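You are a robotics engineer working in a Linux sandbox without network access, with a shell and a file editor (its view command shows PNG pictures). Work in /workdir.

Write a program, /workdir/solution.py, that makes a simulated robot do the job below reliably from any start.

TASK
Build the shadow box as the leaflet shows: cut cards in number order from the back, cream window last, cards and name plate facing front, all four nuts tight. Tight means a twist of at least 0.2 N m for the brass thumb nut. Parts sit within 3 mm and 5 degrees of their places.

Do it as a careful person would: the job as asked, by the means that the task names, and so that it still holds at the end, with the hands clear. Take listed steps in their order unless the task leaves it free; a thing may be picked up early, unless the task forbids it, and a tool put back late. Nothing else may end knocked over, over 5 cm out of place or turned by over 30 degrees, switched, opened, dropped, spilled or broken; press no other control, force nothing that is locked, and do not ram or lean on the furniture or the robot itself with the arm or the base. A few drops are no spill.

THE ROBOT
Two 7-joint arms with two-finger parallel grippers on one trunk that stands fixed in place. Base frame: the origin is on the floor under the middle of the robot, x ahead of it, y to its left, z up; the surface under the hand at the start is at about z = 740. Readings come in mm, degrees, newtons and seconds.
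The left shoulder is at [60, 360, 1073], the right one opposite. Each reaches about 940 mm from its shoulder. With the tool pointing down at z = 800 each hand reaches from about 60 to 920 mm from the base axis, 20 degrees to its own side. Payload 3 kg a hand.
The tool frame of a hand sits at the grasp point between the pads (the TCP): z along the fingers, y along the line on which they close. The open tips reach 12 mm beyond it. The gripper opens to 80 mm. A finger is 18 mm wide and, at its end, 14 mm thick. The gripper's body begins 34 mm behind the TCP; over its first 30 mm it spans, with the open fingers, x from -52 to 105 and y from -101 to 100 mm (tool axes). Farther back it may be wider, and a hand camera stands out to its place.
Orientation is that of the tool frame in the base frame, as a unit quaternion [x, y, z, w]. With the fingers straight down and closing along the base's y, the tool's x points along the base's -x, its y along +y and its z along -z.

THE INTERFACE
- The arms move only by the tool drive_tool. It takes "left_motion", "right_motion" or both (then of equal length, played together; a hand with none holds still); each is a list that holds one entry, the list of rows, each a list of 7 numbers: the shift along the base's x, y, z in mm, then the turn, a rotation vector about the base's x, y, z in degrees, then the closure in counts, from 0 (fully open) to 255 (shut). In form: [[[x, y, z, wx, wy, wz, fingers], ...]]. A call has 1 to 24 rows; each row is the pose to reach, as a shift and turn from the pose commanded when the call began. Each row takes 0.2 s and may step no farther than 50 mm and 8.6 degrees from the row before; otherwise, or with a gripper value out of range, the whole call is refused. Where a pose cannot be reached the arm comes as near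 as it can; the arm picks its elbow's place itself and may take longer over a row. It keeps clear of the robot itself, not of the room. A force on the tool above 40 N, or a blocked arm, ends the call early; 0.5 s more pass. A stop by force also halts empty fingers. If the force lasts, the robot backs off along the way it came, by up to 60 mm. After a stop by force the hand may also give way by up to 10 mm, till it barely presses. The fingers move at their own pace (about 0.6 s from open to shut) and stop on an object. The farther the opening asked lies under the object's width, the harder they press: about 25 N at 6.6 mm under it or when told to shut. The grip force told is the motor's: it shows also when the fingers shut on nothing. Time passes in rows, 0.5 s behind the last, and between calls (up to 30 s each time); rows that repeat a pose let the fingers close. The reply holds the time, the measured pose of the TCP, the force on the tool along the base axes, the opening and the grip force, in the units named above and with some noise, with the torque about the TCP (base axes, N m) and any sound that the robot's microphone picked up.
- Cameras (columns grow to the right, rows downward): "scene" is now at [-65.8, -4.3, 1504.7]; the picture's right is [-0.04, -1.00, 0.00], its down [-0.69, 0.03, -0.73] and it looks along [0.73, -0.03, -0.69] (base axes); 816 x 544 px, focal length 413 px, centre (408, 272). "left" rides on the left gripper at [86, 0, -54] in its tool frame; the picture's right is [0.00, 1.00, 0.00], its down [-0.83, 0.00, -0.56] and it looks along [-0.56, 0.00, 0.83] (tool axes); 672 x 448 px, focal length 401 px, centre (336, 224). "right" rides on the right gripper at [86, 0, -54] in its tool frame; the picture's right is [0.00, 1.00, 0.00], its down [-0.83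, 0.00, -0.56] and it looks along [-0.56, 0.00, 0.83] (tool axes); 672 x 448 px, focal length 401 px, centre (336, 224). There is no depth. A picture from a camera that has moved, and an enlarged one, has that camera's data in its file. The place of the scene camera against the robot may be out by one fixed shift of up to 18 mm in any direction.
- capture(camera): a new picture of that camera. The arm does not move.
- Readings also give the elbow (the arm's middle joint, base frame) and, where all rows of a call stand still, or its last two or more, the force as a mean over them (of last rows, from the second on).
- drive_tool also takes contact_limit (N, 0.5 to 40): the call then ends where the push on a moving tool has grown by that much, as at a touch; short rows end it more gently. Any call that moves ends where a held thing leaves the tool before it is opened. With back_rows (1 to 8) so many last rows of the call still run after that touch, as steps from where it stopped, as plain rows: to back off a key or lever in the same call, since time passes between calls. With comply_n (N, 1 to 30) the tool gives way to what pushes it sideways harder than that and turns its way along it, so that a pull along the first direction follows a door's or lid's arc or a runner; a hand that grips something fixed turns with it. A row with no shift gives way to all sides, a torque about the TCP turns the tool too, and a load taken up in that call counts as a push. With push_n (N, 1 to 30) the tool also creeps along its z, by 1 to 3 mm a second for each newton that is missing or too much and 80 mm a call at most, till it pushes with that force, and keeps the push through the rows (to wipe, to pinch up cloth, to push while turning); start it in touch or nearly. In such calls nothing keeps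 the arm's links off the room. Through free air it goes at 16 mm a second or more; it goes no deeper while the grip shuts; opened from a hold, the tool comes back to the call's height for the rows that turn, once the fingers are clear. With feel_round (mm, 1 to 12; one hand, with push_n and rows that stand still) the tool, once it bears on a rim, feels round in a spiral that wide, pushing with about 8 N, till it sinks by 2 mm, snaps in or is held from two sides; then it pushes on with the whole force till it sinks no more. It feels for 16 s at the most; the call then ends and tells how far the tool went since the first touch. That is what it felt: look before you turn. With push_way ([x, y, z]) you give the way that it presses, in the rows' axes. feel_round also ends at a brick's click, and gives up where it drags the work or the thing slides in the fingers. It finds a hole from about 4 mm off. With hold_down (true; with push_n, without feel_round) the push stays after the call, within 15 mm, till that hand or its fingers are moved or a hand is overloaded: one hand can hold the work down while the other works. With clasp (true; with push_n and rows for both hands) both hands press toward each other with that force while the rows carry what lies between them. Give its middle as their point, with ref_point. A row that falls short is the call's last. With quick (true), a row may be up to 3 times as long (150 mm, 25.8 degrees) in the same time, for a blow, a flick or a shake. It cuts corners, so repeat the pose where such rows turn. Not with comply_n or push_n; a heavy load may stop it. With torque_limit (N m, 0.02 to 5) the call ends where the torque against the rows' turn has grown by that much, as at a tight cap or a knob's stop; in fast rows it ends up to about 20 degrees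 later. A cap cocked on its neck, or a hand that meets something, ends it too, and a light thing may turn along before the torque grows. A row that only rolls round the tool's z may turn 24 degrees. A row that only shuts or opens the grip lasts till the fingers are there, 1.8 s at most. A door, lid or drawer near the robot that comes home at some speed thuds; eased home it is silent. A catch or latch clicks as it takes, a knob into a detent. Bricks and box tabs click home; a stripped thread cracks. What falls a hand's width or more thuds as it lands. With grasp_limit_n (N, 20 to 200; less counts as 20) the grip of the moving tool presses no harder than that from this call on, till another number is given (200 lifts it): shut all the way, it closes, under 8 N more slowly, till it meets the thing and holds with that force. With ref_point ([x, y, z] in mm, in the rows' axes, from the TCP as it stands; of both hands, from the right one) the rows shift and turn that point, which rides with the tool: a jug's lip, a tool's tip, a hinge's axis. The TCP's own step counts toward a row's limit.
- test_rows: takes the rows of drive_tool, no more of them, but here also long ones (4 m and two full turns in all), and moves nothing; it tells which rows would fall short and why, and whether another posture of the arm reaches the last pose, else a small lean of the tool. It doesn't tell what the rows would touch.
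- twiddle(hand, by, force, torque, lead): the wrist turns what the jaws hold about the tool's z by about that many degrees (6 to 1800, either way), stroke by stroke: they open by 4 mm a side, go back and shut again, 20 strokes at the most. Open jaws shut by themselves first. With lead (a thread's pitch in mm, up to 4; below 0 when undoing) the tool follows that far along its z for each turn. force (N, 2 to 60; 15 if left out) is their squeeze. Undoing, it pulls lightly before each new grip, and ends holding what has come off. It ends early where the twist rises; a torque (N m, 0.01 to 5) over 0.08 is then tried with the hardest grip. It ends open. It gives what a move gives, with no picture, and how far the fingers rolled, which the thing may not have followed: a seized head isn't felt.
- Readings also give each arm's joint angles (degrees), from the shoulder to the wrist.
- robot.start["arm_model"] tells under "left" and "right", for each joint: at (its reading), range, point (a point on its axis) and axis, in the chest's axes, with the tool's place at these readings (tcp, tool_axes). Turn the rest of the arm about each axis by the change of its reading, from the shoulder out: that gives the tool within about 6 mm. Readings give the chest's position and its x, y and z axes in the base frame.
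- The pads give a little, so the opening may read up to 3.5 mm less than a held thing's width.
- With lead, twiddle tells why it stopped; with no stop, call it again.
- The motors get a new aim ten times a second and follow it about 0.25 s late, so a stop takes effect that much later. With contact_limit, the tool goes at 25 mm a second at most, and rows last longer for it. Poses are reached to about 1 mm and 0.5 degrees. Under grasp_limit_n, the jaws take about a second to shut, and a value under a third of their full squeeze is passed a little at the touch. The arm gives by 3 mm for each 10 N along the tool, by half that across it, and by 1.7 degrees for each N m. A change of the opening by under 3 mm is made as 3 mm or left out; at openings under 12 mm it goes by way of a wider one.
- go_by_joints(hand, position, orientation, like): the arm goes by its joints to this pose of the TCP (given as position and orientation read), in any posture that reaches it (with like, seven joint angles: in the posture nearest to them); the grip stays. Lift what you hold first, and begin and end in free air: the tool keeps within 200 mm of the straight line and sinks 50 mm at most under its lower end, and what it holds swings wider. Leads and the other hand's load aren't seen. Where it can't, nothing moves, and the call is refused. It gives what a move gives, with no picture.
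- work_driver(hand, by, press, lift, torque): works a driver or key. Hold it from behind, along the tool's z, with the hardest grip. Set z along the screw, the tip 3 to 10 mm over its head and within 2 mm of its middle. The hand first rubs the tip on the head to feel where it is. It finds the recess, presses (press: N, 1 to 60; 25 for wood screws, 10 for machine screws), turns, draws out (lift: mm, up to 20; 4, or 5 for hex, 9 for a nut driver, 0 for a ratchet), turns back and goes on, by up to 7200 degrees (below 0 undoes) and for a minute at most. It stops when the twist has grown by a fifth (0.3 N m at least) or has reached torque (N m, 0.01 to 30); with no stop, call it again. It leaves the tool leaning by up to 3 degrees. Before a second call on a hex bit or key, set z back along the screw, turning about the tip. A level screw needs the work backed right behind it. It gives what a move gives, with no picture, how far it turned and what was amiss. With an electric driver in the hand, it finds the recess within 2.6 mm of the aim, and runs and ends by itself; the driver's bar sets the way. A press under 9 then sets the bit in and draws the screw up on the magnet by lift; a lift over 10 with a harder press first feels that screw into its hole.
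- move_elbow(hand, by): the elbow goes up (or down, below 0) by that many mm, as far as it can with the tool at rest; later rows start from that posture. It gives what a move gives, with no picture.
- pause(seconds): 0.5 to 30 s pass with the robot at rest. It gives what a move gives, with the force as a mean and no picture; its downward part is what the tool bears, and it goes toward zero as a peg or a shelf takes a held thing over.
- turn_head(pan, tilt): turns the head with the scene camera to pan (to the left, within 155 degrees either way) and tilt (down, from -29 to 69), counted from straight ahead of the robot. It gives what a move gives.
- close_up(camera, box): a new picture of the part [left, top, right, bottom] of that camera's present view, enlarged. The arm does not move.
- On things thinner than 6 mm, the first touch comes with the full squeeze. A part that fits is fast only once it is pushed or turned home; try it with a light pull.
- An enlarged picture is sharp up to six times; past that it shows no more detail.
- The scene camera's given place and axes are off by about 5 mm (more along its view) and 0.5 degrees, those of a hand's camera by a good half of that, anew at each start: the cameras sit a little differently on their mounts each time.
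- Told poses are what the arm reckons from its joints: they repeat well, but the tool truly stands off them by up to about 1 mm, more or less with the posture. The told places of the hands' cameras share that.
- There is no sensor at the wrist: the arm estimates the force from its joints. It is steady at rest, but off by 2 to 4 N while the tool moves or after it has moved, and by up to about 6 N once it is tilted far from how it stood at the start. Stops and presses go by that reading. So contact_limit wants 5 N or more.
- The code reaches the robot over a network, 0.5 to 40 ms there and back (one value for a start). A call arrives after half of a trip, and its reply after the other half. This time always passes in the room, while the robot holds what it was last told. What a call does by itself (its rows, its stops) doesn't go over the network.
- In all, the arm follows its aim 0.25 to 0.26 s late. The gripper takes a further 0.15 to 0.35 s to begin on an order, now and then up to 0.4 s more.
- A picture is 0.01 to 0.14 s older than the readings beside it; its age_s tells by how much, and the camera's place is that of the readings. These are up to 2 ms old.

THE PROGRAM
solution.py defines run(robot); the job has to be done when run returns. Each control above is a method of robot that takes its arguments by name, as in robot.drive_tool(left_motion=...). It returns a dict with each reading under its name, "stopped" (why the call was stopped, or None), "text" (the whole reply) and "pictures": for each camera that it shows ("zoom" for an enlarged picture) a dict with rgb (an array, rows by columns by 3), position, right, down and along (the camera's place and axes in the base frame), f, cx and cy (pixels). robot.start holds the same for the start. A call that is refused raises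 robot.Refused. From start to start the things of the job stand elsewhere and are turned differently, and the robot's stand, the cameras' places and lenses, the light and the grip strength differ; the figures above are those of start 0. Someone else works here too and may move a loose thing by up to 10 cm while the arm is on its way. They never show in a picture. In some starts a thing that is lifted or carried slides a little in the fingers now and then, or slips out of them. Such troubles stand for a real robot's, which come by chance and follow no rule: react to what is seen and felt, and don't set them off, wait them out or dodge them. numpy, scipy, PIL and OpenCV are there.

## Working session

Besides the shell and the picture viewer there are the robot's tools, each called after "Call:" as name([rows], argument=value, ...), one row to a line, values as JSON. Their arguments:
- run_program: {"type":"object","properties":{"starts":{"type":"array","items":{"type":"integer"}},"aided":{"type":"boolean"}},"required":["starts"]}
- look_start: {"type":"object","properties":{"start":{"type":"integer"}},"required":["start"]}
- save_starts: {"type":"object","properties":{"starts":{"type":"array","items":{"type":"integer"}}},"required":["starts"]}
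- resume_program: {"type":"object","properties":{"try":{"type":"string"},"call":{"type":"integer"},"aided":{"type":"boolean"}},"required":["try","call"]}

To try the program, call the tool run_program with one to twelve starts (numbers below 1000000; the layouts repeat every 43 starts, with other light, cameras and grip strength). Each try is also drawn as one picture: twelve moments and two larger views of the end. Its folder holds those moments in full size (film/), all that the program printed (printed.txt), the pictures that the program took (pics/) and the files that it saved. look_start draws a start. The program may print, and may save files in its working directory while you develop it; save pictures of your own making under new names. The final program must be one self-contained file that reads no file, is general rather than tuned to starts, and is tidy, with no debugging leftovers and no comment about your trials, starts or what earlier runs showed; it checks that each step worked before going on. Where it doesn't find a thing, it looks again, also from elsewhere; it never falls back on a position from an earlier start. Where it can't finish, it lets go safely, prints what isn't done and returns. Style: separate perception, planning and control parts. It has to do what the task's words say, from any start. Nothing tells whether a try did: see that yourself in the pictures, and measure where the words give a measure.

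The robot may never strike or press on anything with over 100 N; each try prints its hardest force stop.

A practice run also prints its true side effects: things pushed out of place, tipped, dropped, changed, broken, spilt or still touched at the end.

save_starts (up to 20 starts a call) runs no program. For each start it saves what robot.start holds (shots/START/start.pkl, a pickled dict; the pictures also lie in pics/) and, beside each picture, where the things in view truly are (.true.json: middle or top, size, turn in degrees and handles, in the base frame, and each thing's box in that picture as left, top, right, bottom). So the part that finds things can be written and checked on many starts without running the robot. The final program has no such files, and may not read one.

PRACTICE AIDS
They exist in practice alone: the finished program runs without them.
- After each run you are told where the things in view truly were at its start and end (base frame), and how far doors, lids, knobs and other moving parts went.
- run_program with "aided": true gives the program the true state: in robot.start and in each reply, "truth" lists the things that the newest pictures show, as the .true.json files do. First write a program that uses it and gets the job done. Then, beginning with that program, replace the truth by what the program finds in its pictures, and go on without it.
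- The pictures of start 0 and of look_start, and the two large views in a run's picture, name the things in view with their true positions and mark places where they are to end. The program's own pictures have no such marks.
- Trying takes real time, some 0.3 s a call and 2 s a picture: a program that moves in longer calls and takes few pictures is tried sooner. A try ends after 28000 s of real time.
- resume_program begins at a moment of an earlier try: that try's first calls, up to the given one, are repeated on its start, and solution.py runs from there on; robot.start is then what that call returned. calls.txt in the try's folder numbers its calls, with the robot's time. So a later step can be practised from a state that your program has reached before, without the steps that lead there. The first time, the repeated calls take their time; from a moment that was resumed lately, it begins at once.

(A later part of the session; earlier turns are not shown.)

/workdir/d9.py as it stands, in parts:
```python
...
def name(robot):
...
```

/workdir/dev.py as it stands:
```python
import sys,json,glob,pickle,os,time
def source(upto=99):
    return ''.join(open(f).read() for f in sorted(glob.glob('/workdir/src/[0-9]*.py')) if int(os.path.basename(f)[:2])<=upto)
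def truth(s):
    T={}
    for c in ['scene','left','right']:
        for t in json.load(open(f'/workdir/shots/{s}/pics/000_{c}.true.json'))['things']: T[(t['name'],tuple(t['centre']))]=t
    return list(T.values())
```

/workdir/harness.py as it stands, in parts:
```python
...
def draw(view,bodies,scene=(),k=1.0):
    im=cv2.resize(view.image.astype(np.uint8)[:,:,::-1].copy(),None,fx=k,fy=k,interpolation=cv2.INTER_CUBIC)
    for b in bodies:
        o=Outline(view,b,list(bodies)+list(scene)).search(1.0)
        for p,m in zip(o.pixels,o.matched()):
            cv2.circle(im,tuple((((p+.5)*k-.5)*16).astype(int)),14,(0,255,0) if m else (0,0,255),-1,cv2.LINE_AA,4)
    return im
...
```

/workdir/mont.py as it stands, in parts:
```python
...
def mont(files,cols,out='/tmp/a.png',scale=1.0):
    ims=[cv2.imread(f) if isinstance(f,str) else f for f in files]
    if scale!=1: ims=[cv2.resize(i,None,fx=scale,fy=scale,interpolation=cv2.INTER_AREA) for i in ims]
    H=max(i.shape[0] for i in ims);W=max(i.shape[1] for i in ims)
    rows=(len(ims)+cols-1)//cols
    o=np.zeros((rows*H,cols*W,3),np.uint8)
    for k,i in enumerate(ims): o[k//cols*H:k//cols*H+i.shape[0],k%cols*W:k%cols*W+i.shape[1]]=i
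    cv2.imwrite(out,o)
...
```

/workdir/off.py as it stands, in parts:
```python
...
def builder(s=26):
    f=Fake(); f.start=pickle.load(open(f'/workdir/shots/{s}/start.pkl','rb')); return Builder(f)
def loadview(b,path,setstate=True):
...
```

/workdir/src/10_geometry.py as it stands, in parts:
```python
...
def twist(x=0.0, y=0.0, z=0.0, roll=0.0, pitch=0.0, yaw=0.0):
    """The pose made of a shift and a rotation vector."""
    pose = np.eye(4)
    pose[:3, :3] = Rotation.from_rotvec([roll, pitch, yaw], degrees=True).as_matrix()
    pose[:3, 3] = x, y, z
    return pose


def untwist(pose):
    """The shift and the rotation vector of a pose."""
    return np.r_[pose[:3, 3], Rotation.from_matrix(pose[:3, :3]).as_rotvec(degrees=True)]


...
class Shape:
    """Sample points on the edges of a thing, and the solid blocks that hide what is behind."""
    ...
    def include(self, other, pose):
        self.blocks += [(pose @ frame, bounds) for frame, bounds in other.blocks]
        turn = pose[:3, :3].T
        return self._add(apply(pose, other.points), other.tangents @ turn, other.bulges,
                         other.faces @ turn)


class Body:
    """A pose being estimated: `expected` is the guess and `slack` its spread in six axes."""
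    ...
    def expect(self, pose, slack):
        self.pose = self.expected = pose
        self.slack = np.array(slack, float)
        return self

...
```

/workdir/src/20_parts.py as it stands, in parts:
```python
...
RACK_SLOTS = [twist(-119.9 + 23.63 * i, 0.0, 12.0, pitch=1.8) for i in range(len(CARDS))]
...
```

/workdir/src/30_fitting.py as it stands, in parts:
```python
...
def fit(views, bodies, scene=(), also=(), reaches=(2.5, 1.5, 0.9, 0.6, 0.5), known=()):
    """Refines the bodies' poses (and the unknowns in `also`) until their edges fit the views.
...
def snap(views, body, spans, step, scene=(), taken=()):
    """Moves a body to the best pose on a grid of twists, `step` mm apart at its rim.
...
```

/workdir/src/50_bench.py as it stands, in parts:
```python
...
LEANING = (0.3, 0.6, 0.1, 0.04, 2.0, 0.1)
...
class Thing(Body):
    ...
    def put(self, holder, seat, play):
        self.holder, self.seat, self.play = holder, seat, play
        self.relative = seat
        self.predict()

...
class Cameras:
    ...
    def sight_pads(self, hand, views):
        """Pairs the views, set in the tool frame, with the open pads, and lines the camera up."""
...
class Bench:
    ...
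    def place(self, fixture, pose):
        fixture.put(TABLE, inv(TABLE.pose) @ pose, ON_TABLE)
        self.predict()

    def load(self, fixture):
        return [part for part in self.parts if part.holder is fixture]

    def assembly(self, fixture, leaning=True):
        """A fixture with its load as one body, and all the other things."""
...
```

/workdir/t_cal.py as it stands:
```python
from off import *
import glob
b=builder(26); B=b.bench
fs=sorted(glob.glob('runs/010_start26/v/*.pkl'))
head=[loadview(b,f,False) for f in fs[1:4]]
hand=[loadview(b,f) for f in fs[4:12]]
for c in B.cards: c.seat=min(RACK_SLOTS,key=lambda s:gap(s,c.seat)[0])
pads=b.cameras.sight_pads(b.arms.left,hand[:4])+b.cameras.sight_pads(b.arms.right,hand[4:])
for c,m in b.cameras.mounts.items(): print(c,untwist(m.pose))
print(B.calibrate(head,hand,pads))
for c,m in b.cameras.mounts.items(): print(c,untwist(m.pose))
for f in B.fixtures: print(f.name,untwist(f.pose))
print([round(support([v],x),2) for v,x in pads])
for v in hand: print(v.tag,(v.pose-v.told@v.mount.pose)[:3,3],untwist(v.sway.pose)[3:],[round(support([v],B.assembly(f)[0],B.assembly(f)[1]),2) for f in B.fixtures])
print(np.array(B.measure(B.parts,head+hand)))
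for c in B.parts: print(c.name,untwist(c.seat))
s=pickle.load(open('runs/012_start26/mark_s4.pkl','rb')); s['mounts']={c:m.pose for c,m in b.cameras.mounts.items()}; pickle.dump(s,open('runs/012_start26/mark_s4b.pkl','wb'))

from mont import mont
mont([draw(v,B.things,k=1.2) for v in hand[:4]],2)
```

```bash
cd /workdir; cat src/80_job.py
```

```text
# ======================================================================================
# The job
# ======================================================================================

HEAD_AIMS = [(-8, 43), (-20, 40), (5, 46)]
ATTEMPTS = 5


class Builder:
    def __init__(self, robot):
        self.arms = Arms(robot)
        self.head_aims = itertools.cycle(HEAD_AIMS)
        self.start_afresh()
        self.to_do = [step.part.name for step in self.steps] + ["clearing up and the last check"]

    def start_afresh(self):
        self.cameras = Cameras(self.arms)
        self.bench = Bench()
        self.steps = plan_steps(self.bench, *self.arms.hands)
        self.rack_place = None
        self.towed = False

    # ---- The whole job -------------------------------------------------------------

    def build(self):
        self.persist(self.survey)
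        self.persist(self.bring_base)
        for step in self.steps:
            self.persist(self.install, step)
            self.to_do.pop(0)
        self.persist(self.return_rack)
        self.persist(self.inspect)

    def persist(self, action, *arguments):
        for attempt in range(1, ATTEMPTS + 1):
            try:
                return action(*arguments)
            except Setback as setback:
                if attempt == ATTEMPTS:
                    raise
                print(f"Trying again: {setback}.")
                self.back_off()

    def back_off(self):
        """Lifts the hands straight up; fingers that hold nothing open first."""
        arms = self.arms
        for hand in arms.hands:
            held = [step for step in self.steps if step.part.holder is hand]
            if held and not held[0].holds(hand.opening):
                held.pop().part.lose()
            if held:
                part = held[0].part
                part.predict()
                height = hand.aim[2, 3] + CLEAR_Z - part.pose[2, 3]
            else:
                height = HAND_CLEAR_Z
                if hand.closure == SHUT:
                    arms.grip({hand: min(hand.opening + 10, FULL_OPENING)})
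            arms.follow({hand: between(hand.aim, raised(hand.aim, height), SLOW)})

    def park(self, *hands):
        for hand in hands:
            home = tool(380, 500 * hand.outward, 1000)
            if gap(hand.aim, home)[0] > 5:
                self.arms.travel(hand, HAND_CLEAR_Z, home)

    def make_way_for(self, hand):
        self.park(*[other for other in self.arms.hands if other is not hand])

    # ---- Looking -------------------------------------------------------------------

    def look_round(self, hand, spot, yaws):
        """Pictures of a spot on the table from above, from several sides."""
        views = []
        for yaw in yaws:
            centre = twist(min(spot[0], 660), spot[1], 1000, yaw=-yaw * hand.outward)
            self.arms.move(hand, centre @ tool(-60))
            views.append(self.cameras.capture(hand))
        self.park(hand)
        return views

    def survey(self):
        """Finds the kit and lines the three cameras up with the arms."""
        self.start_afresh()
        arms, bench, cameras = self.arms, self.bench, self.cameras
        arms.grip({hand: FULL_OPENING for hand in arms.hands})
        self.park(*arms.hands)
        head_views = bench.discover(cameras, cameras.overview(*next(self.head_aims)))
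        hand_views, pads = [], []
        for hand, spot in ((arms.left, apply(bench.rack.pose, (-60, -90, 0))),
                           (arms.right, apply(bench.tray.pose, (-100, 60, 0)))):
            hand_views += self.look_round(hand, spot, (-70, 0, 80, 160))
            pads += cameras.sight_pads(hand, hand_views[-4:])
        if bench.calibrate(head_views, hand_views, pads) < SEEN:
            raise Setback("the cameras do not agree on where the kit is")
        views = head_views + hand_views
        for part, share in zip(bench.parts, bench.measure(bench.parts, views)):
            if part in bench.nuts and share < CLEARLY_SEEN:
                share = max(share, bench.search_nut(part, views, share))
            if share < SEEN:
                raise Setback(f"the {part.name} is not to be seen")
        self.rack_place = bench.rack.pose

    def find(self, fixture, views=()):
        """Brings a fixture's pose up to date, and searches for it if it has been moved."""
        bench = self.bench

        def seen_near(reach, turn):
            points = bench.outline(fixture, *bench.load(fixture))
            view = self.cameras.zoom(points, 0.5 * reach + 5)
            return bench.track(fixture, [view], reach, turn) >= SEEN

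        if views and bench.track(fixture, views) >= SEEN or seen_near(9, 3):
            return
        self.park(*[hand for hand in self.arms.hands if not bench.load(hand)])
        if not (seen_near(9, 3) or seen_near(120, 40)):
            raise Setback(f"the {fixture.name} is not to be seen")
        raise Setback(f"the {fixture.name} had to be searched for")

    def sight(self, step, hand, things, margin=12.0):
        """Measures a part and the things round it, from the hand and from the head."""
        bench = self.bench
        bench.predict()
        views = [self.cameras.zoom(bench.outline(step.part), margin), self.cameras.capture(hand)]
        self.find(next(thing for thing in things if thing in bench.fixtures), views)
        return bench.measure([step.part] + things, views)[0] >= SEEN

    def references(self):
        return [self.bench.base] + [side for side in self.bench.sides
                                    if side.holder is self.bench.base]

    def search(self, step):
        """Looks for a part that is not where it was thought to be."""
        bench, part, hand = self.bench, step.part, step.hand
        self.park(*self.arms.hands)
        spot = part.pose[:3, 3]
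        views = [self.cameras.zoom([spot], 70)] + self.look_round(hand, spot, (0, 80))
        part.lost = False
        part.put(*part.store)
        if bench.measure([part], views)[0] >= WELL_SEEN:
            return
        if bench.search_seat(part, views, step.seat, step.entry) >= WELL_SEEN:
            return
        part.put(TABLE, inv(TABLE.pose) @ twist(*spot), ON_PEG)
        if part in bench.nuts and bench.search_nut(part, views) >= SEEN:
            return
        part.lost = True
        raise Setback(f"the {part.name} is not to be found")

    # ---- Moving the base and the rack ----------------------------------------------

    def bring_base(self):
        """Drags the base by two of its rods to where both hands reach all of it."""
        arms, bench = self.arms, self.bench
        for _ in range(6):
            self.find(bench.base)
            goal = work_place(bench, self.steps)
            distance, angle = gap(bench.base.pose, goal)
            if distance < 10 and angle < 3:
                return
            route = [bench.base.pose] + base_route(bench, goal)
            grasps, count = rod_grasps(*arms.hands, route)
            if count < 2:
                raise Setback("the base's rods are out of reach")
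            self.drag_base(grasps, route[:count])
        raise Setback("the base does not get to the work place")

    def drag_base(self, grasps, route):
        arms, base = self.arms, self.bench.base
        for hand in grasps:
            arms.set_opening(hand, 40)
        arms.move_both({hand: shifted(base.pose @ grasp, z=70) for hand, grasp in grasps.items()})
        self.find(base, [self.cameras.capture(hand) for hand in grasps])
        if gap(base.pose, route[0])[0] > 4:
            return
        arms.move_both({hand: base.pose @ grasp for hand, grasp in grasps.items()}, SLOW)
        arms.grip({hand: 0 for hand in grasps})
        if all(2 < hand.opening < 8 for hand in grasps):
            arms.follow({hand: [pose @ grasp for pose in route] for hand, grasp in grasps.items()})
            self.bench.place(base, arms.left.pose @ inv(grasps[arms.left]))
        arms.grip({hand: 40 for hand in grasps})
        arms.move_both({hand: shifted(hand.aim, z=100) for hand in grasps})

    def shove_rack(self, hands, grasp, goal, slack):
        """Sets the open fingers against the rack and slides it to `goal`."""
        arms, bench, rack = self.arms, self.bench, self.bench.rack
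        start, end = rack.pose, goal @ twist(slack) @ grasp
        hands = [hand for hand in hands if reachable(hand, shifted(start @ grasp, z=140), end)]
        if not hands:
            raise Setback("the rack is out of reach")
        hand = hands[0]
        self.make_way_for(hand)
        arms.set_opening(hand, FULL_OPENING)
        arms.travel(hand, HAND_CLEAR_Z, shifted(start @ grasp, z=140))
        self.find(rack, [self.cameras.capture(hand)])
        if gap(rack.pose, start)[0] > 4:
            raise Setback("the rack has moved")
        arms.move(hand, shifted(rack.pose @ grasp, z=25), step=SLOW)
        if arms.feel(hand, [rack.pose @ grasp], 10) > 3:
            raise Setback("the fingers met something at the rack")
        arms.follow({hand: between(hand.aim, end, 3.0)})
        bench.place(rack, on_table(hand.pose @ inv(grasp) @ twist(-slack)))
        arms.move(hand, rack.pose @ twist(0.5 * slack) @ grasp)
        arms.move(hand, shifted(hand.aim, z=140), step=SLOW)
        self.park(hand)
        self.find(rack)

    def tow_rack(self):
        """Pulls the rack forward by its empty pocket, until all its cards are within reach."""
        arms, rack = self.arms, self.bench.rack
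        distance = towing_distance(rack, self.steps)
        if distance:
            goal = twist(*apply(rack.pose, (-distance - 12, 0, 0)), yaw=2)
            self.shove_rack((arms.right, arms.left), RACK_PULL, goal, -RACK_PLAY)

    def return_rack(self):
        rack = self.bench.rack
        self.find(rack)
        if self.towed and gap(rack.pose, self.rack_place)[0] > 15:
            self.shove_rack(self.arms.hands, RACK_PUSH, self.rack_place, RACK_PLAY)
            if gap(rack.pose, self.rack_place)[0] > 25:
                raise Setback("the rack is not back in its place")

    # ---- One part ------------------------------------------------------------------

    def install(self, step):
        """Takes a part into its seat, from wherever earlier attempts have left it."""
        part = step.part
        if part.lost:
            self.search(step)
        on_base = part.holder is self.bench.base
        if on_base and step.threaded:
            self.reach_for(step)
        elif on_base and step.in_place():
            return
        else:
            if part.holder is not step.hand:
                self.lift(step, self.reach_for(step))
            self.aim(step)
            self.insert(step)
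        if step.threaded:
            self.screw_down(step)
        self.let_go(step)
        if step.low_elbow:
            self.arms.move(step.hand, raised(step.hand.aim, HAND_CLEAR_Z), step=SLOW)
            self.arms.set_elbow(step.hand, HIGH_ELBOW)

    def reach_for(self, step):
        """Brings the open fingers round a part; gives the grasp."""
        arms, bench, part = self.arms, self.bench, step.part
        if step.choose_grasp(bench) is None and part in bench.cards:
            self.towed = True
            self.tow_rack()
        choice = step.choose_grasp(bench)
        if choice is None:
            raise Setback(f"the {part.name} is out of reach")
        step.hand, grasp = hand, _ = choice
        self.make_way_for(hand)
        arms.set_opening(hand, step.opening)
        _, look, gate = step.pick_poses(part.pose, grasp)
        arms.travel(hand, HAND_CLEAR_Z, shifted(gate, z=HAND_CLEAR_Z - gate[2, 3]), look)
        fixture = bench.tray if part.holder is TABLE else part.holder
        if not self.sight(step, hand, [fixture] + step.neighbours(bench)):
            part.lost = True
            raise Setback(f"the {part.name} is not in its place")
        if self.make_room(step, grasp, 2.5):
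            raise Setback(f"another card leaned against the {part.name}")
        approach = step.approach(bench, grasp)
        arms.move(hand, shifted(approach, z=22), step=SLOW)
        if arms.feel(hand, [approach], 8) > 2:
            self.make_room(step, grasp, 8.0)
            raise Setback(f"the fingers met something at the {part.name}")
        return grasp

    def make_room(self, step, grasp, room):
        """Tips a card that leans into the fingers' way aside; tells whether there was one."""
        arms, hand = self.arms, step.hand
        stroke = step.nudge(self.bench, grasp, room)
        if stroke:
            start, shift = stroke
            arms.move(hand, raised(hand.aim, start[2, 3] + 10), shifted(start, z=10), step=SLOW)
            arms.feel(hand, [start], 5)
            arms.follow({hand: between(hand.aim, hand.aim @ shift, 3.0)}, push_n=5)
            hand.aim = hand.pose
        return bool(stroke)

    def lift(self, step, grasp):
        arms, part, hand = self.arms, step.part, step.hand
        level, _, gate = step.pick_poses(part.pose, grasp)
        arms.set_opening(hand, 0)
        arms.move(hand, step.centred(grasp))
        arms.grip({hand: 0})
        if not step.holds(hand.opening):
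            arms.grip({hand: step.opening})
            raise Setback(f"the fingers missed the {part.name}")
        if part.holder is self.bench.base:
            gate = shifted(level, z=step.entry + 24)
        part.put(hand, inv(grasp), step.play)
        arms.move(hand, level, shifted(level, z=3), shifted(level, z=24), step=8)
        arms.move(hand, gate)

    def aim(self, step):
        """Holds the part over its seat, and measures both in the same pictures."""
        arms, bench, part, hand = self.arms, self.bench, step.part, step.hand
        hover = shifted(step.target(bench), z=step.entry + 10)
        way_in = raised(hover @ twist(-step.standoff), CLEAR_Z)
        poses = [pose @ inv(part.relative) for pose in (way_in, hover)]
        if step.low_elbow:
            arms.travel(hand, 0, poses.pop(0))
            arms.set_elbow(hand, LOW_ELBOW)
            arms.move(hand, poses[0], step=SLOW)
        arms.travel(hand, 0, *poses)
        if not step.holds(hand.opening):
            raise Setback(f"the {part.name} has left the fingers")
        bench.predict()
        leads = apply(step.target(bench), step.leads)
        points = np.vstack([bench.outline(part), leads + (0, 0, step.entry - 15)])
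        views = [self.cameras.zoom(points), self.cameras.capture(hand)]
        self.find(bench.base, views)
        if bench.measure([part] + self.references(), views)[0] < SEEN:
            raise Setback(f"the {part.name} is not to be seen in the fingers")

    def insert(self, step):
        """Lowers the part into its seat; a nut, onto the start of its thread."""
        arms, part, hand = self.arms, step.part, step.hand
        target = step.target(self.bench)
        path = step.way_in(target)
        arms.move(hand, path[0] @ inv(part.relative), step=SLOW)
        part.predict()
        miss = (apply(path[0], step.leads) - apply(part.pose, step.leads)).mean(axis=0)
        path = [shifted(pose, *np.round(miss[:2])) @ inv(part.relative) for pose in path]
        left = arms.feel(hand, path[:-1], 7)
        if left < 2 or step.on_rods:
            left = arms.feel(hand, path[-1:], step.seating_force)
        for _ in range(3):
            if left < 1.5 or not step.on_rods:
                break
            arms.feel_round(hand)
            left = arms.feel(hand, [shifted(hand.aim, z=path[-1][2, 3] - hand.aim[2, 3])], 10)
        if hand.pose[2, 3] - path[-1][2, 3] > step.slack:
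            raise Setback(f"the {part.name} does not go in")

    def screw_down(self, step):
        """Runs the nut between the fingers down its rod until it bites, and tightens it."""
        arms, part, hand, base = self.arms, step.part, step.hand, self.bench.base
        arms.grip({hand: 0})
        if not step.holds(hand.opening):
            raise Setback(f"the fingers missed the {part.name}")
        part.predict()
        part.put(base, inv(base.pose) @ part.pose, JUST_PLACED)
        strokes, roll, start = cinch_strokes(hand.squeeze), hand.roll, hand.pose
        lowest = (step.target(self.bench) @ step.grasps[0][1])[2, 3]
        turn = 360 * (part.relative[2, 3] - step.seat[2, 3]) / THREAD_PITCH
        seated = False
        for _ in range(8):
            rolled, stopped = arms.twiddle(hand, max(turn, 0) + 400, step.opening)
            turn -= rolled
            level = lowest + max(turn, 0) / 360 * THREAD_PITCH
            arms.move(hand, shifted(hand.aim, z=level - hand.aim[2, 3]))
            seated = stopped and turn < 360
            if seated or turn < -1000:
                break
        for _ in range(strokes if seated else 0):
            arms.cinch(hand, step.opening)
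        arms.roll(hand, roll - hand.roll)
        self.bench.place(base, shifted(base.pose, *(hand.pose - start)[:2, 3]))
        if not seated:
            raise Setback(f"the {part.name} does not get tight")

    def let_go(self, step):
        """Opens the fingers, rises and checks that the part sits in its place."""
        arms, bench, part, hand = self.arms, self.bench, step.part, step.hand
        arms.grip({hand: step.opening})
        part.put(bench.base, step.seat, JUST_PLACED)
        arms.move(hand, shifted(hand.aim, z=LOOK_HEIGHT), step=SLOW)
        if not self.sight(step, hand, [thing for thing in self.references() if thing is not part], 4):
            part.lost = True
            raise Setback(f"the {part.name} is not in its seat")
        if not step.in_place():
            raise Setback(f"the {part.name} is not home")
        part.put(bench.base, part.relative, SEATED)

    # ---- The end -------------------------------------------------------------------

    def inspect(self):
        """Takes the hands away and checks the parts that show in the finished box."""
        bench = self.bench
        self.park(*self.arms.hands)
        self.find(bench.base)
        outer = bench.sides + [bench.name_plate, bench.top_plate] + bench.nuts
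        view = self.cameras.zoom(bench.outline(bench.base, *outer))
        bench.measure([bench.base] + outer, [view])
        for step in self.steps:
            if step.part in outer and not step.in_place():
                raise Setback(f"the {step.part.name} is not in its place")

    def give_up(self):
        """Sets what is held down where it was kept, and takes the hands away."""
        arms = self.arms
        self.back_off()
        for step in self.steps:
            part, hand = step.part, step.hand
            if part.holder is hand:
                holder, seat, _ = part.store
                place = upright(holder.pose @ seat)
                poses = [pose @ inv(part.relative) for pose in (step.gate(place),
                                                                shifted(place, z=24), place)]
                arms.travel(hand, 0, *poses[:2])
                arms.feel(hand, poses[2:], 6)
                arms.grip({hand: step.opening})
                part.put(*part.store)
        self.back_off()
        self.park(*arms.hands)


def run(robot):
    builder = Builder(robot)
    try:
        builder.build()
        print("The shadow box is built.")
    except Setback as setback:
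        print(f"Stopped: {setback}. Not done: {', '.join(builder.to_do)}.")
        try:
            builder.give_up()
        except Setback as trouble:
            print(f"The hands could not be taken away: {trouble}.")
```

```bash
cd /workdir; cat harness.py full.py quick.py build.py off.py t_m.py ed.py
```

```text
# ---- development harness ----
import pickle, time, os, sys, json, traceback
np.set_printoptions(suppress=True, linewidth=200, precision=2)
class Proxy:
    def __init__(s, robot, count=0):
        s.r=robot; s.start=robot.start; s.Refused=robot.Refused; s.count=count; s.last=robot.start; s.verbose=False
    def __getattr__(s, name):
        def call(**k):
            r=getattr(s.r,name)(**k); s.count+=1
            if 'left_position' in r: s.last=r
            for h in ('left','right'):
                q=r.get(h+'_joint angles')
                if q and name in('drive_tool','move_elbow') and (h+'_motion' in k or k.get('hand')==h) and (name=='move_elbow' or q[6]>110 or q[6]<-200 or q[5]<12 or abs(q[4])>150): log('POSTURE',name,h,q,r[h+'_elbow'],r[h+'_position'])
            if r.get('stopped'): log('STOPPED',name,r['stopped'][:110],r.get('left_position'),r.get('right_position'))
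            extra=[l for l in r['text'].split('\n') if not any(w in l for w in ('_position','orientation','_ft_','moment','gripper','chest','head pan','mean force','joint','elbow','time:'))]
            if name not in('capture','close_up') and (extra and (s.verbose or any(w in r['text'].lower() for w in ('sound','thud','reach','click','crack')) or name!='drive_tool')): log(name,extra)
            return r
        return call
P=None; VIEWS=[0]
def log(*a): print(f"[{P.count} t={P.last['time']:.0f}]" if P else '',*a,flush=True)
def draw(view,bodies,scene=(),k=1.0):
    im=cv2.resize(view.image.astype(np.uint8)[:,:,::-1].copy(),None,fx=k,fy=k,interpolation=cv2.INTER_CUBIC)
    for b in bodies:
        o=Outline(view,b,list(bodies)+list(scene)).search(1.0)
        for p,m in zip(o.pixels,o.matched()):
            cv2.circle(im,tuple((((p+.5)*k-.5)*16).astype(int)),14,(0,255,0) if m else (0,0,255),-1,cv2.LINE_AA,4)
    return im
def wrap_all():
    os.makedirs('v',exist_ok=True); os.makedirs('o',exist_ok=True)
    _v=Cameras._view
    def view(self,picture,camera):
        v=_v(self,picture,camera); v.tag=f'{P.count:04d}_{camera}'
        pickle.dump(dict(picture={k:(x if k!='rgb' else cv2.imencode('.png',x)[1]) for k,x in picture.items()},camera=camera,blocks=v.blocks,state=state(B)),open(f'v/{v.tag}.pkl','wb'))
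        return v
    Cameras._view=view
    _t=Bench.track
    def track(self,fixture,views,*a):
        before=fixture.pose; t=time.time(); r=_t(self,fixture,views,*a)
        log('track',fixture.name,a,[v.tag for v in views],round(r,2),untwist(fixture.pose)[[0,1,5]],'moved',untwist(inv(before)@fixture.pose)[[0,1,5]],f'{time.time()-t:.1f}s')
        if r<0.7:
            b,o=self.assembly(fixture)
            for v in views: cv2.imwrite(f'o/{v.tag}_t.jpg',draw(v,[b],o))
        return r
    Bench.track=track
    _m=Bench.measure
    def measure(self,things,views,*a,**k):
        self.predict(); before=[t.pose for t in things]; r=_m(self,things,views,*a,**k)
        log('measure',[v.tag for v in views],'sway',*[untwist(v.sway.pose)[:3] for v in views[:2]])
        for t,b,x in zip(things,before,r): print('      ',t.name,round(x,2),untwist(inv(b)@t.pose))
        for v in views: cv2.imwrite(f'o/{v.tag}_m.jpg',draw(v,things,self.things))
        return r
    Bench.measure=measure
    _c=Bench.calibrate
    def calibrate(self,a,b,c):
        t=time.time(); r=_c(self,a,b,c); print('      pads',[round(support([v],x),2) for v,x in c],'sways',*[untwist(v.sway.pose)[:3] for v in b]); log('calibrate',r,f'{time.time()-t:.1f}s')
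        for c,m in B.cameras.mounts.items(): print('      ',c,untwist(m.pose))
        for f in self.fixtures: print('      ',f.name,untwist(f.pose))
        print('      ',[c.name.split()[0] for c in sorted(self.cards,key=lambda c:c.seat[0,3])])
        return r
    Bench.calibrate=calibrate
    def logged(cls,name,show):
        f=getattr(cls,name)
        def g(self,*a,**k):
            r=f(self,*a,**k); log(name,show(self,r,*a,**k)); return r
        setattr(cls,name,g)
    logged(Arms,'feel',lambda s,r,h,p,f:f'limit {f} left {r:.1f} force {h.force} at {h.pose[:3,3]}')
    logged(Bench,'search_seat',lambda s,r,n,*a:f'{n.name} {r:.2f} {untwist(n.relative)}')
    logged(Arms,'feel_round',lambda s,r,h:f'force {h.force} at {h.pose[:3,3]}')
    logged(Arms,'twiddle',lambda s,r,h,*a:f'{a} {r} force {h.force} at {h.pose[:3,3]} roll {h.roll}')
    logged(Arms,'cinch',lambda s,r,h,*a:f'at {h.pose[:3,3]} roll {h.roll}')
    logged(Bench,'search_nut',lambda s,r,n,*a:f'{n.name} {r:.2f} {untwist(n.relative)}')
    _g=Arms.grip
    def grip(self,o):
        _g(self,o)
        if min(o.values())==0: log('grip',[(h.opening,P.last[h.name+'_gripper_force']) for h in o])
    Arms.grip=grip
    _p=Builder.persist
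    def persist(self,action,*a):
        name=action.__name__+''.join(f'{self.steps.index(x)}' for x in a); log('=====',name,*[x.part.name for x in a])
        _p(self,action,*a); mark(name)
    Builder.persist=persist
    _b=Builder.back_off
    def back_off(self):
        log('SETBACK',sys.exc_info()[1]); 
        if B.cameras.wide is not None: B.cameras._capture('scene')
        _b(self)
    Builder.back_off=back_off
Step.__eq__=object.__eq__
def state(b):
    return dict(stores={t.name:t.store[1] for t in b.bench.things},lost={t.name:t.lost for t in b.bench.things},shand=[s.hand.name for s in b.steps],
        things={t.name:(getattr(t.holder,'name','table'),t.seat,t.play,t.relative) for t in b.bench.things},mounts={c:m.pose for c,m in b.cameras.mounts.items()},
        hands={h.name:(h.aim,h.closure,h.pose,h.opening) for h in b.arms.hands},count=P.count,on_hand={h.name:p for h,p in b.cameras.on_hand.items()},
        wide=None if b.cameras.wide is None else (b.cameras.wide.told,b.cameras.wide.focal,b.cameras.wide.centre),
        extra={k:v for k,v in vars(b).items() if k not in('arms','cameras','bench','steps') and isinstance(v,(int,float,bool,np.ndarray,type(None)))})
def restore(b,s):
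    names={t.name:t for t in b.bench.things}; names.update({h.name:h for h in b.arms.hands}); names['table']=TABLE
    for h in b.arms.hands: h.aim,h.closure,h.pose,h.opening=s['hands'][h.name]
    for t in b.bench.things: h,seat,play,*rel=s['things'][t.name]; t.put(names[h],seat,play); t.relative=(rel+[seat])[0]; t.predict()
    for c,m in b.cameras.mounts.items(): m.pose=s['mounts'][c]
    b.cameras.on_hand.update({names[h]:p for h,p in s.get('on_hand',{}).items()})
    if s['wide']:
        w=View(dict(rgb=np.zeros((544,816,3)),f=1,cx=0,cy=0,right=[1,0,0],down=[0,1,0],along=[0,0,1],position=[0,0,0]),b.cameras.mounts['scene'],None,[])
        w.told,w.focal,w.centre=s['wide']; b.cameras.wide=w
    vars(b).update(s['extra'])
    for f in b.bench.fixtures: f.play=ON_TABLE
    if 'stores' in s:
        for t in b.bench.things: t.store=t.store[0],s['stores'][t.name],t.store[2]; t.lost=s['lost'][t.name]
        for st,h in zip(b.steps,s['shand']): st.hand=names[h]
def mark(name):
    pickle.dump(state(B),open(f'mark_{name}.pkl','wb')); log('MARK',name)
def begin(robot,resume=None):
    global P,B
    P=Proxy(robot); B=Builder(P); wrap_all()
    if resume:
        s=pickle.load(open('/workdir/runs/'+resume,'rb')); P.count=s['count']; restore(B,s)
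    return B
def truth(*words):
    r=P.capture(camera='scene')
    for t in r.get('truth',[]):
        if any(w in t['name'] for w in words): print('   truth',t['name'],t['centre'],t['yaw'],t['tilt'],t.get('foot_top_z'))
QUICK=False
def run(robot):
    b=begin(robot)
    try: b.build(); log('BUILT')
    except Setback as s:
        log('GAVE UP',s); P.capture(camera='scene')
        try: b.give_up()
        except Exception: traceback.print_exc(file=sys.stdout)
    except Exception: traceback.print_exc(file=sys.stdout)
open('/workdir/harness.py').read()
def quick_screw(self,step):
    self.arms.twiddle(step.hand,150,step.opening); step.tolerance=7.0
    step.part.predict(); step.seat=shifted(step.seat,z=5.3)
Builder.screw_down=quick_screw
def run(robot):
    b=begin(robot)
    try: b.build(); log('BUILT')
    except Setback as s:
        log('GAVE UP',s); P.capture(camera='scene')
        try: b.give_up()
        except Exception: traceback.print_exc(file=sys.stdout)
    except Exception: traceback.print_exc(file=sys.stdout)
"""python3 build.py [script]: writes solution.py; with a script, a development build."""
import sys
from dev import source
text=source()
if len(sys.argv)>1:
    text+='\n'+open('/workdir/harness.py').read()+'\n'+open(sys.argv[1]).read()
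open('/workdir/solution.py','w').write(text)
compile(text,'solution.py','exec')
"""offline helpers: load a saved view with its state"""
import pickle,cv2,numpy as np
from dev import source
exec(source()); exec(open('/workdir/harness.py').read())
class Fake:
    Refused=Exception
    start=pickle.load(open('/workdir/shots/26/start.pkl','rb'))
def builder(s=26):
    f=Fake(); f.start=pickle.load(open(f'/workdir/shots/{s}/start.pkl','rb')); return Builder(f)
def loadview(b,path,setstate=True):
    d=pickle.load(open(path,'rb'))
    if setstate: restore(b,d['state'])
    pic=dict(d['picture']); pic['rgb']=cv2.imdecode(pic['rgb'],1)
    v=View(pic,b.cameras.mounts[d['camera']],(0.4,0.4,0.4,0.04,0.04,0.04),d['blocks']); v.tag=path.split('/')[-1][:-4]
    if d['camera']!='scene':
        h=getattr(b.arms,d['camera']); v.hand=h
        v.told[:3,3]+=d['state']['hands'][h.name][2][:3,3]-(v.told@inv(b.cameras.on_hand.setdefault(h,inv(d['state']['hands'][h.name][2])@v.told)))[:3,3]
    return v
"""replay of measure calls: python t_m.py run tagA tagB thing things..."""
from off import *
from mont import mont
def replay(run,tags,names,prep=None,show=False):
    b=builder(int(run.split('start')[1])); B=b.bench
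    import glob
    vs=[loadview(b,glob.glob(f'runs/{run}/v/{t:04d}_*.pkl')[0]) for t in tags]
    N={t.name:t for t in B.things}
    if prep: prep(b,N)
    B.predict(); things=[N[n] for n in names]; before=[t.pose for t in things]
    r=B.measure(things,vs)
    print(run,tags,'sway',*[untwist(v.sway.pose)[:3] for v in vs])
    for t,p,x in zip(things,before,r): print('    ',t.name,round(x,2),untwist(inv(p)@t.pose),untwist(t.relative))
    return [draw(v,things,B.things,1.1) for v in vs] if show else []
if __name__=='__main__':
    ims=[]
    for run,tt in (('030_start4',[(405,406),(415,416),(423,424),(447,448),(496,497)]),('030_start18',[(374,375),(382,383),(454,455)])):
        for t in tt: replay(run,t,['top plate','base','left side','right side'] if t[0]!=405 else ['top plate','tray'])
    def prep(b,N): b.bench.place(b.bench.rack,twist(666.7,187.1,740)); [c.put(c.holder,c.seat,LEANING) or setattr(c,'relative',r) for c,r in [(c,c.relative) for c in b.bench.cards] if c.holder is b.bench.rack]
    for t in ((224,225),(235,236),(257,258)): ims+=replay('030_start4',t,['brown card 6','rack','cream window'],prep,True)
    mont(ims[:2]+ims[4:],2)
def sub(f,a,b,n=1):
    f='/workdir/'+f; s=open(f).read(); assert s.count(a)>=1,(f,a); assert n==0 or s.count(a)==1,('many',f,a); open(f,'w').write(s.replace(a,b))
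```

```bash
cd /workdir; cat mont.py; ls runs/037_start31 runs/037_start31/o | head -60; python3 - <<'E'
from mont import mont
import cv2
ims=[cv2.imread(f'runs/037_start31/o/{t}_m.jpg') for t in ('0012_left','0014_left','0016_left','0018_left')]
mont(ims,2)
E
```

```text
import sys,cv2,numpy as np
def mont(files,cols,out='/tmp/a.png',scale=1.0):
    ims=[cv2.imread(f) if isinstance(f,str) else f for f in files]
    if scale!=1: ims=[cv2.resize(i,None,fx=scale,fy=scale,interpolation=cv2.INTER_AREA) for i in ims]
    H=max(i.shape[0] for i in ims);W=max(i.shape[1] for i in ims)
    rows=(len(ims)+cols-1)//cols
    o=np.zeros((rows*H,cols*W,3),np.uint8)
    for k,i in enumerate(ims): o[k//cols*H:k//cols*H+i.shape[0],k%cols*W:k%cols*W+i.shape[1]]=i
    cv2.imwrite(out,o)
if __name__=='__main__':
    mont(sys.argv[4:],int(sys.argv[2]),sys.argv[1],float(sys.argv[3]))
runs/037_start31:
calls.txt
film
film.png
o
pics
printed.txt
solution.py
v

runs/037_start31/o:
0008_scene_m.jpg
0009_scene_m.jpg
0010_scene_m.jpg
0012_left_m.jpg
0014_left_m.jpg
0016_left_m.jpg
0018_left_m.jpg
0021_right_m.jpg
0023_right_m.jpg
0025_right_m.jpg
0027_right_m.jpg
0037_scene_m.jpg
0038_scene_m.jpg
0039_scene_m.jpg
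0041_left_m.jpg
0043_left_m.jpg
0045_left_m.jpg
0047_left_m.jpg
0050_right_m.jpg
0052_right_m.jpg
0054_right_m.jpg
0056_right_m.jpg
0110_scene_m.jpg
0111_scene_m.jpg
0112_scene_m.jpg
0114_left_m.jpg
0116_left_m.jpg
0118_left_m.jpg
0120_left_m.jpg
0123_right_m.jpg
0125_right_m.jpg
0127_right_m.jpg
0129_right_m.jpg
```

View /tmp/a.png

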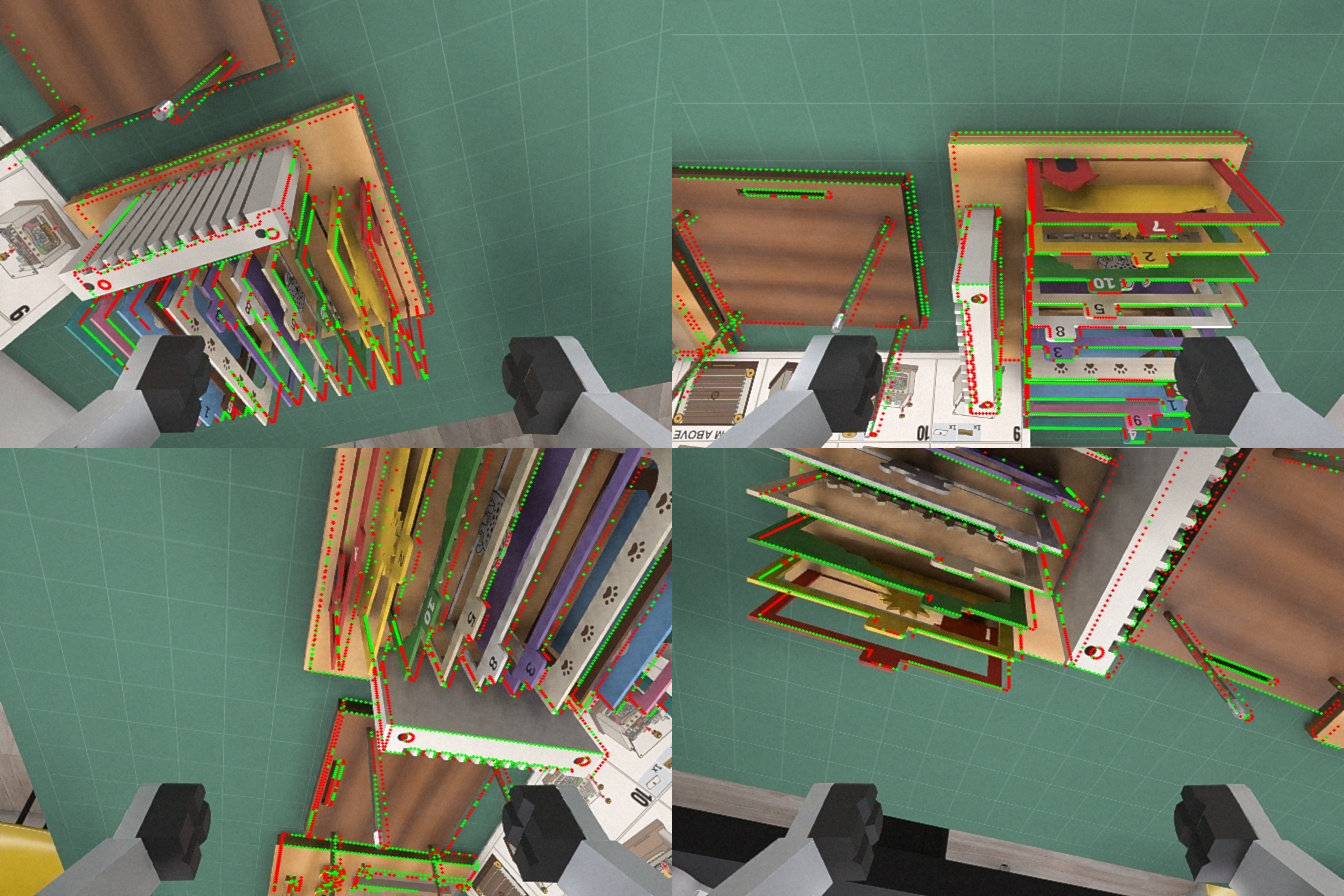

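```bash
cd /workdir; cat t_cal2.py; cat > t_c31.py <<'E'
from off import *
from mont import mont
import glob,sys
run='037_start31'
b=builder(31); B=b.bench
tags=[8,9,10,12,14,16,18,21,23,25,27]
vs=[loadview(b,glob.glob(f'runs/{run}/v/{t:04d}_*.pkl')[0]) for t in tags]
for v in vs: print(v.tag,v.focal,v.centre,untwist(v.told))
head,hand=vs[:3],vs[3:]
pads=b.cameras.sight_pads(b.arms.left,hand[:4])
print('left mount after snap',untwist(b.cameras.mounts['left'].pose))
mont([draw(v,[p],(),1.0) for v,p in pads[:1]],1)
import json
print([ (t['name'],t['centre'],t['yaw']) for t in json.load(open('shots/31/pics/000_scene.true.json'))][:30] if 0 else '')
E
python3 t_c31.py; ls shots/31 shots/31/pics; cat shots/31/pics/*left.json
```

```text
exec(open('t_cal.py').read().replace("print(","(lambda *a:0)("))
v=hand[2]
a=draw(v,B.things,k=3)[:1100,700:2000]
v.sway.pose=inv(v.told)@twist(0.8,0,-0.4)@v.told
print([round(support([v],t,B.things),2) for t in B.things])
c=draw(v,B.things,k=3)[:1100,700:2000]
cv2.imwrite('/tmp/a.png',np.hstack([a[:,:900],c[:,:900]]))
0008_scene 2005.6 [293.5 391.5] [ -66.3   -13.7  1505.2   -93.31  107.31  -46.66]
0009_scene 1748.5 [731.8 329. ] [ -66.3   -13.7  1505.2   -93.31  107.31  -46.66]
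0010_scene 1894.2 [-130.8  390.5] [ -66.3   -13.7  1505.2   -93.31  107.31  -46.66]
0012_left 401.4 [335.5 223.5] [ 609.5  -132.8  1053.4    28.99  164.14   50.39]
0014_left 401.4 [335.5 223.5] [ 514.65    4.55 1053.11  107.66  107.67   33.14]
0016_left 401.4 [335.5 223.5] [ 636.06  147.12 1053.54  145.15   12.62    3.89]
0018_left 401.4 [335.5 223.5] [ 797.19   52.16 1053.55  122.41  -86.19  -26.5 ]
0021_right 401.4 [335.5 223.5] [ 609.7  -233.9  1055.1   143.68   25.17    7.58]
0023_right 401.4 [335.5 223.5] [ 512.57 -371.69 1054.77  107.89  107.36   33.57]
0025_right 401.4 [335.5 223.5] [ 634.11 -515.87 1055.39   14.91  168.68   51.88]
0027_right 401.4 [335.5 223.5] [ 796.53 -421.8  1055.48   89.18 -127.67  -39.24]
left mount after snap [-6.41 -0.39 -5.09 -0.    0.   -0.  ]

shots/31:
pics
start.pkl

shots/31/pics:
000_left.json
000_left.png
000_left.true.json
000_right.json
000_right.png
000_right.true.json
000_scene.json
000_scene.png
000_scene.true.json
{"position": [310.1, 610.7, 1042.3], "right": [-0.0014, 1.0, 0.0001], "down": [0.8266, 0.0011, 0.5629], "along": [0.5629, 0.0009, -0.8266], "f": 401.4, "cx": 336.0, "cy": 224.0, "age_s": 0.043}
```

```bash
cd /workdir; cat > t_c31.py <<'E'
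from off import *
from mont import mont
import glob,sys,json
run='037_start31'
b=builder(31); B=b.bench
tags=[8,9,10,12,14,16,18,21,23,25,27]
vs=[loadview(b,glob.glob(f'runs/{run}/v/{t:04d}_*.pkl')[0]) for t in tags]
head,hand=vs[:3],vs[3:]
T=json.load(open('shots/31/pics/000_scene.true.json'))
print(T if isinstance(T,dict) and 0 else [(t['name'],t.get('centre'),t.get('yaw')) for t in (T if isinstance(T,list) else T['things'])][:8])
# final solution from log
B.place(B.base,twist(764.91,-199.38,740,yaw=-2.28));B.place(B.rack,twist(768.38,87.15,740,yaw=-.28));B.place(B.tray,twist(812.6,-437.45,740,yaw=-.2))
order=['red', 'yellow', 'green', 'beige', 'white', 'purple', 'cream', 'brown', 'blue', 'pink', 'teal']
for c in B.cards: c.put(B.rack,RACK_SLOTS[order.index(c.name.split()[0])],LEANING)
b.cameras.mounts['scene'].pose=twist(-1.47,7.58,-0.53,0.19,0.41,-0.32)
b.cameras.mounts['right'].pose=twist(-2.08,0.99,5.08,0.19,-0.11,0.17)
pads=b.cameras.sight_pads(b.arms.left,hand[:4])
bodies=[B.assembly(f)[0] for f in B.fixtures]
layout=Shape()
for body in bodies: layout.include(body.shape, inv(bodies[0].pose) @ body.pose)
b.cameras.mounts['left'].pose=np.eye(4)
ims=[]
for view in hand[:4]:
    seen = Body(layout, bodies[0].pose)
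    snap([view], seen, (39, 39, 6, 0, 0, 0), 3.0)
    r=fit([view], [seen.expect(seen.pose, (6, 6, 6, 2, 2, 2))], reaches=(4,3,3,2, 2, 1.2, 0.8,0.5))
    m=inv(view.told) @ bodies[0].pose @ inv(seen.pose) @ view.pose
    print(view.tag,r,untwist(m))
    ims.append(draw(view,[seen]))
mont(ims,2)
E
python3 t_c31.py
```

```text
[('shadow box base', [757.0, -200.0, 814.0], -92.0), ('grooved side', [765.0, -28.0, 808.0], 90.0), ('grooved side', [765.0, -569.0, 814.0], -90.0), ('blue cut card', [837.0, 87.0, 807.0], -90.0), ('yellow cut card', [672.0, 87.0, 807.0], -90.0), ('purple cut card', [767.0, 87.0, 807.0], -90.0), ('teal cut card', [885.0, 87.0, 807.0], -90.0), ('beige cut card', [720.0, 87.0, 807.0], -90.0)]
0012_left [np.float64(0.8223718280683584)] [-4.92 -0.65 -4.52  0.14 -0.51  0.03]
0014_left [np.float64(0.8658843252305113)] [-5.6   0.57 -4.12  0.25 -0.32  0.11]
0016_left [np.float64(0.8733333333333333)] [-5.46  0.33 -4.89  0.26 -0.21  0.15]
0018_left [np.float64(0.645784996133024)] [-6.89  6.68 -3.45  1.62  0.    0.49]
```

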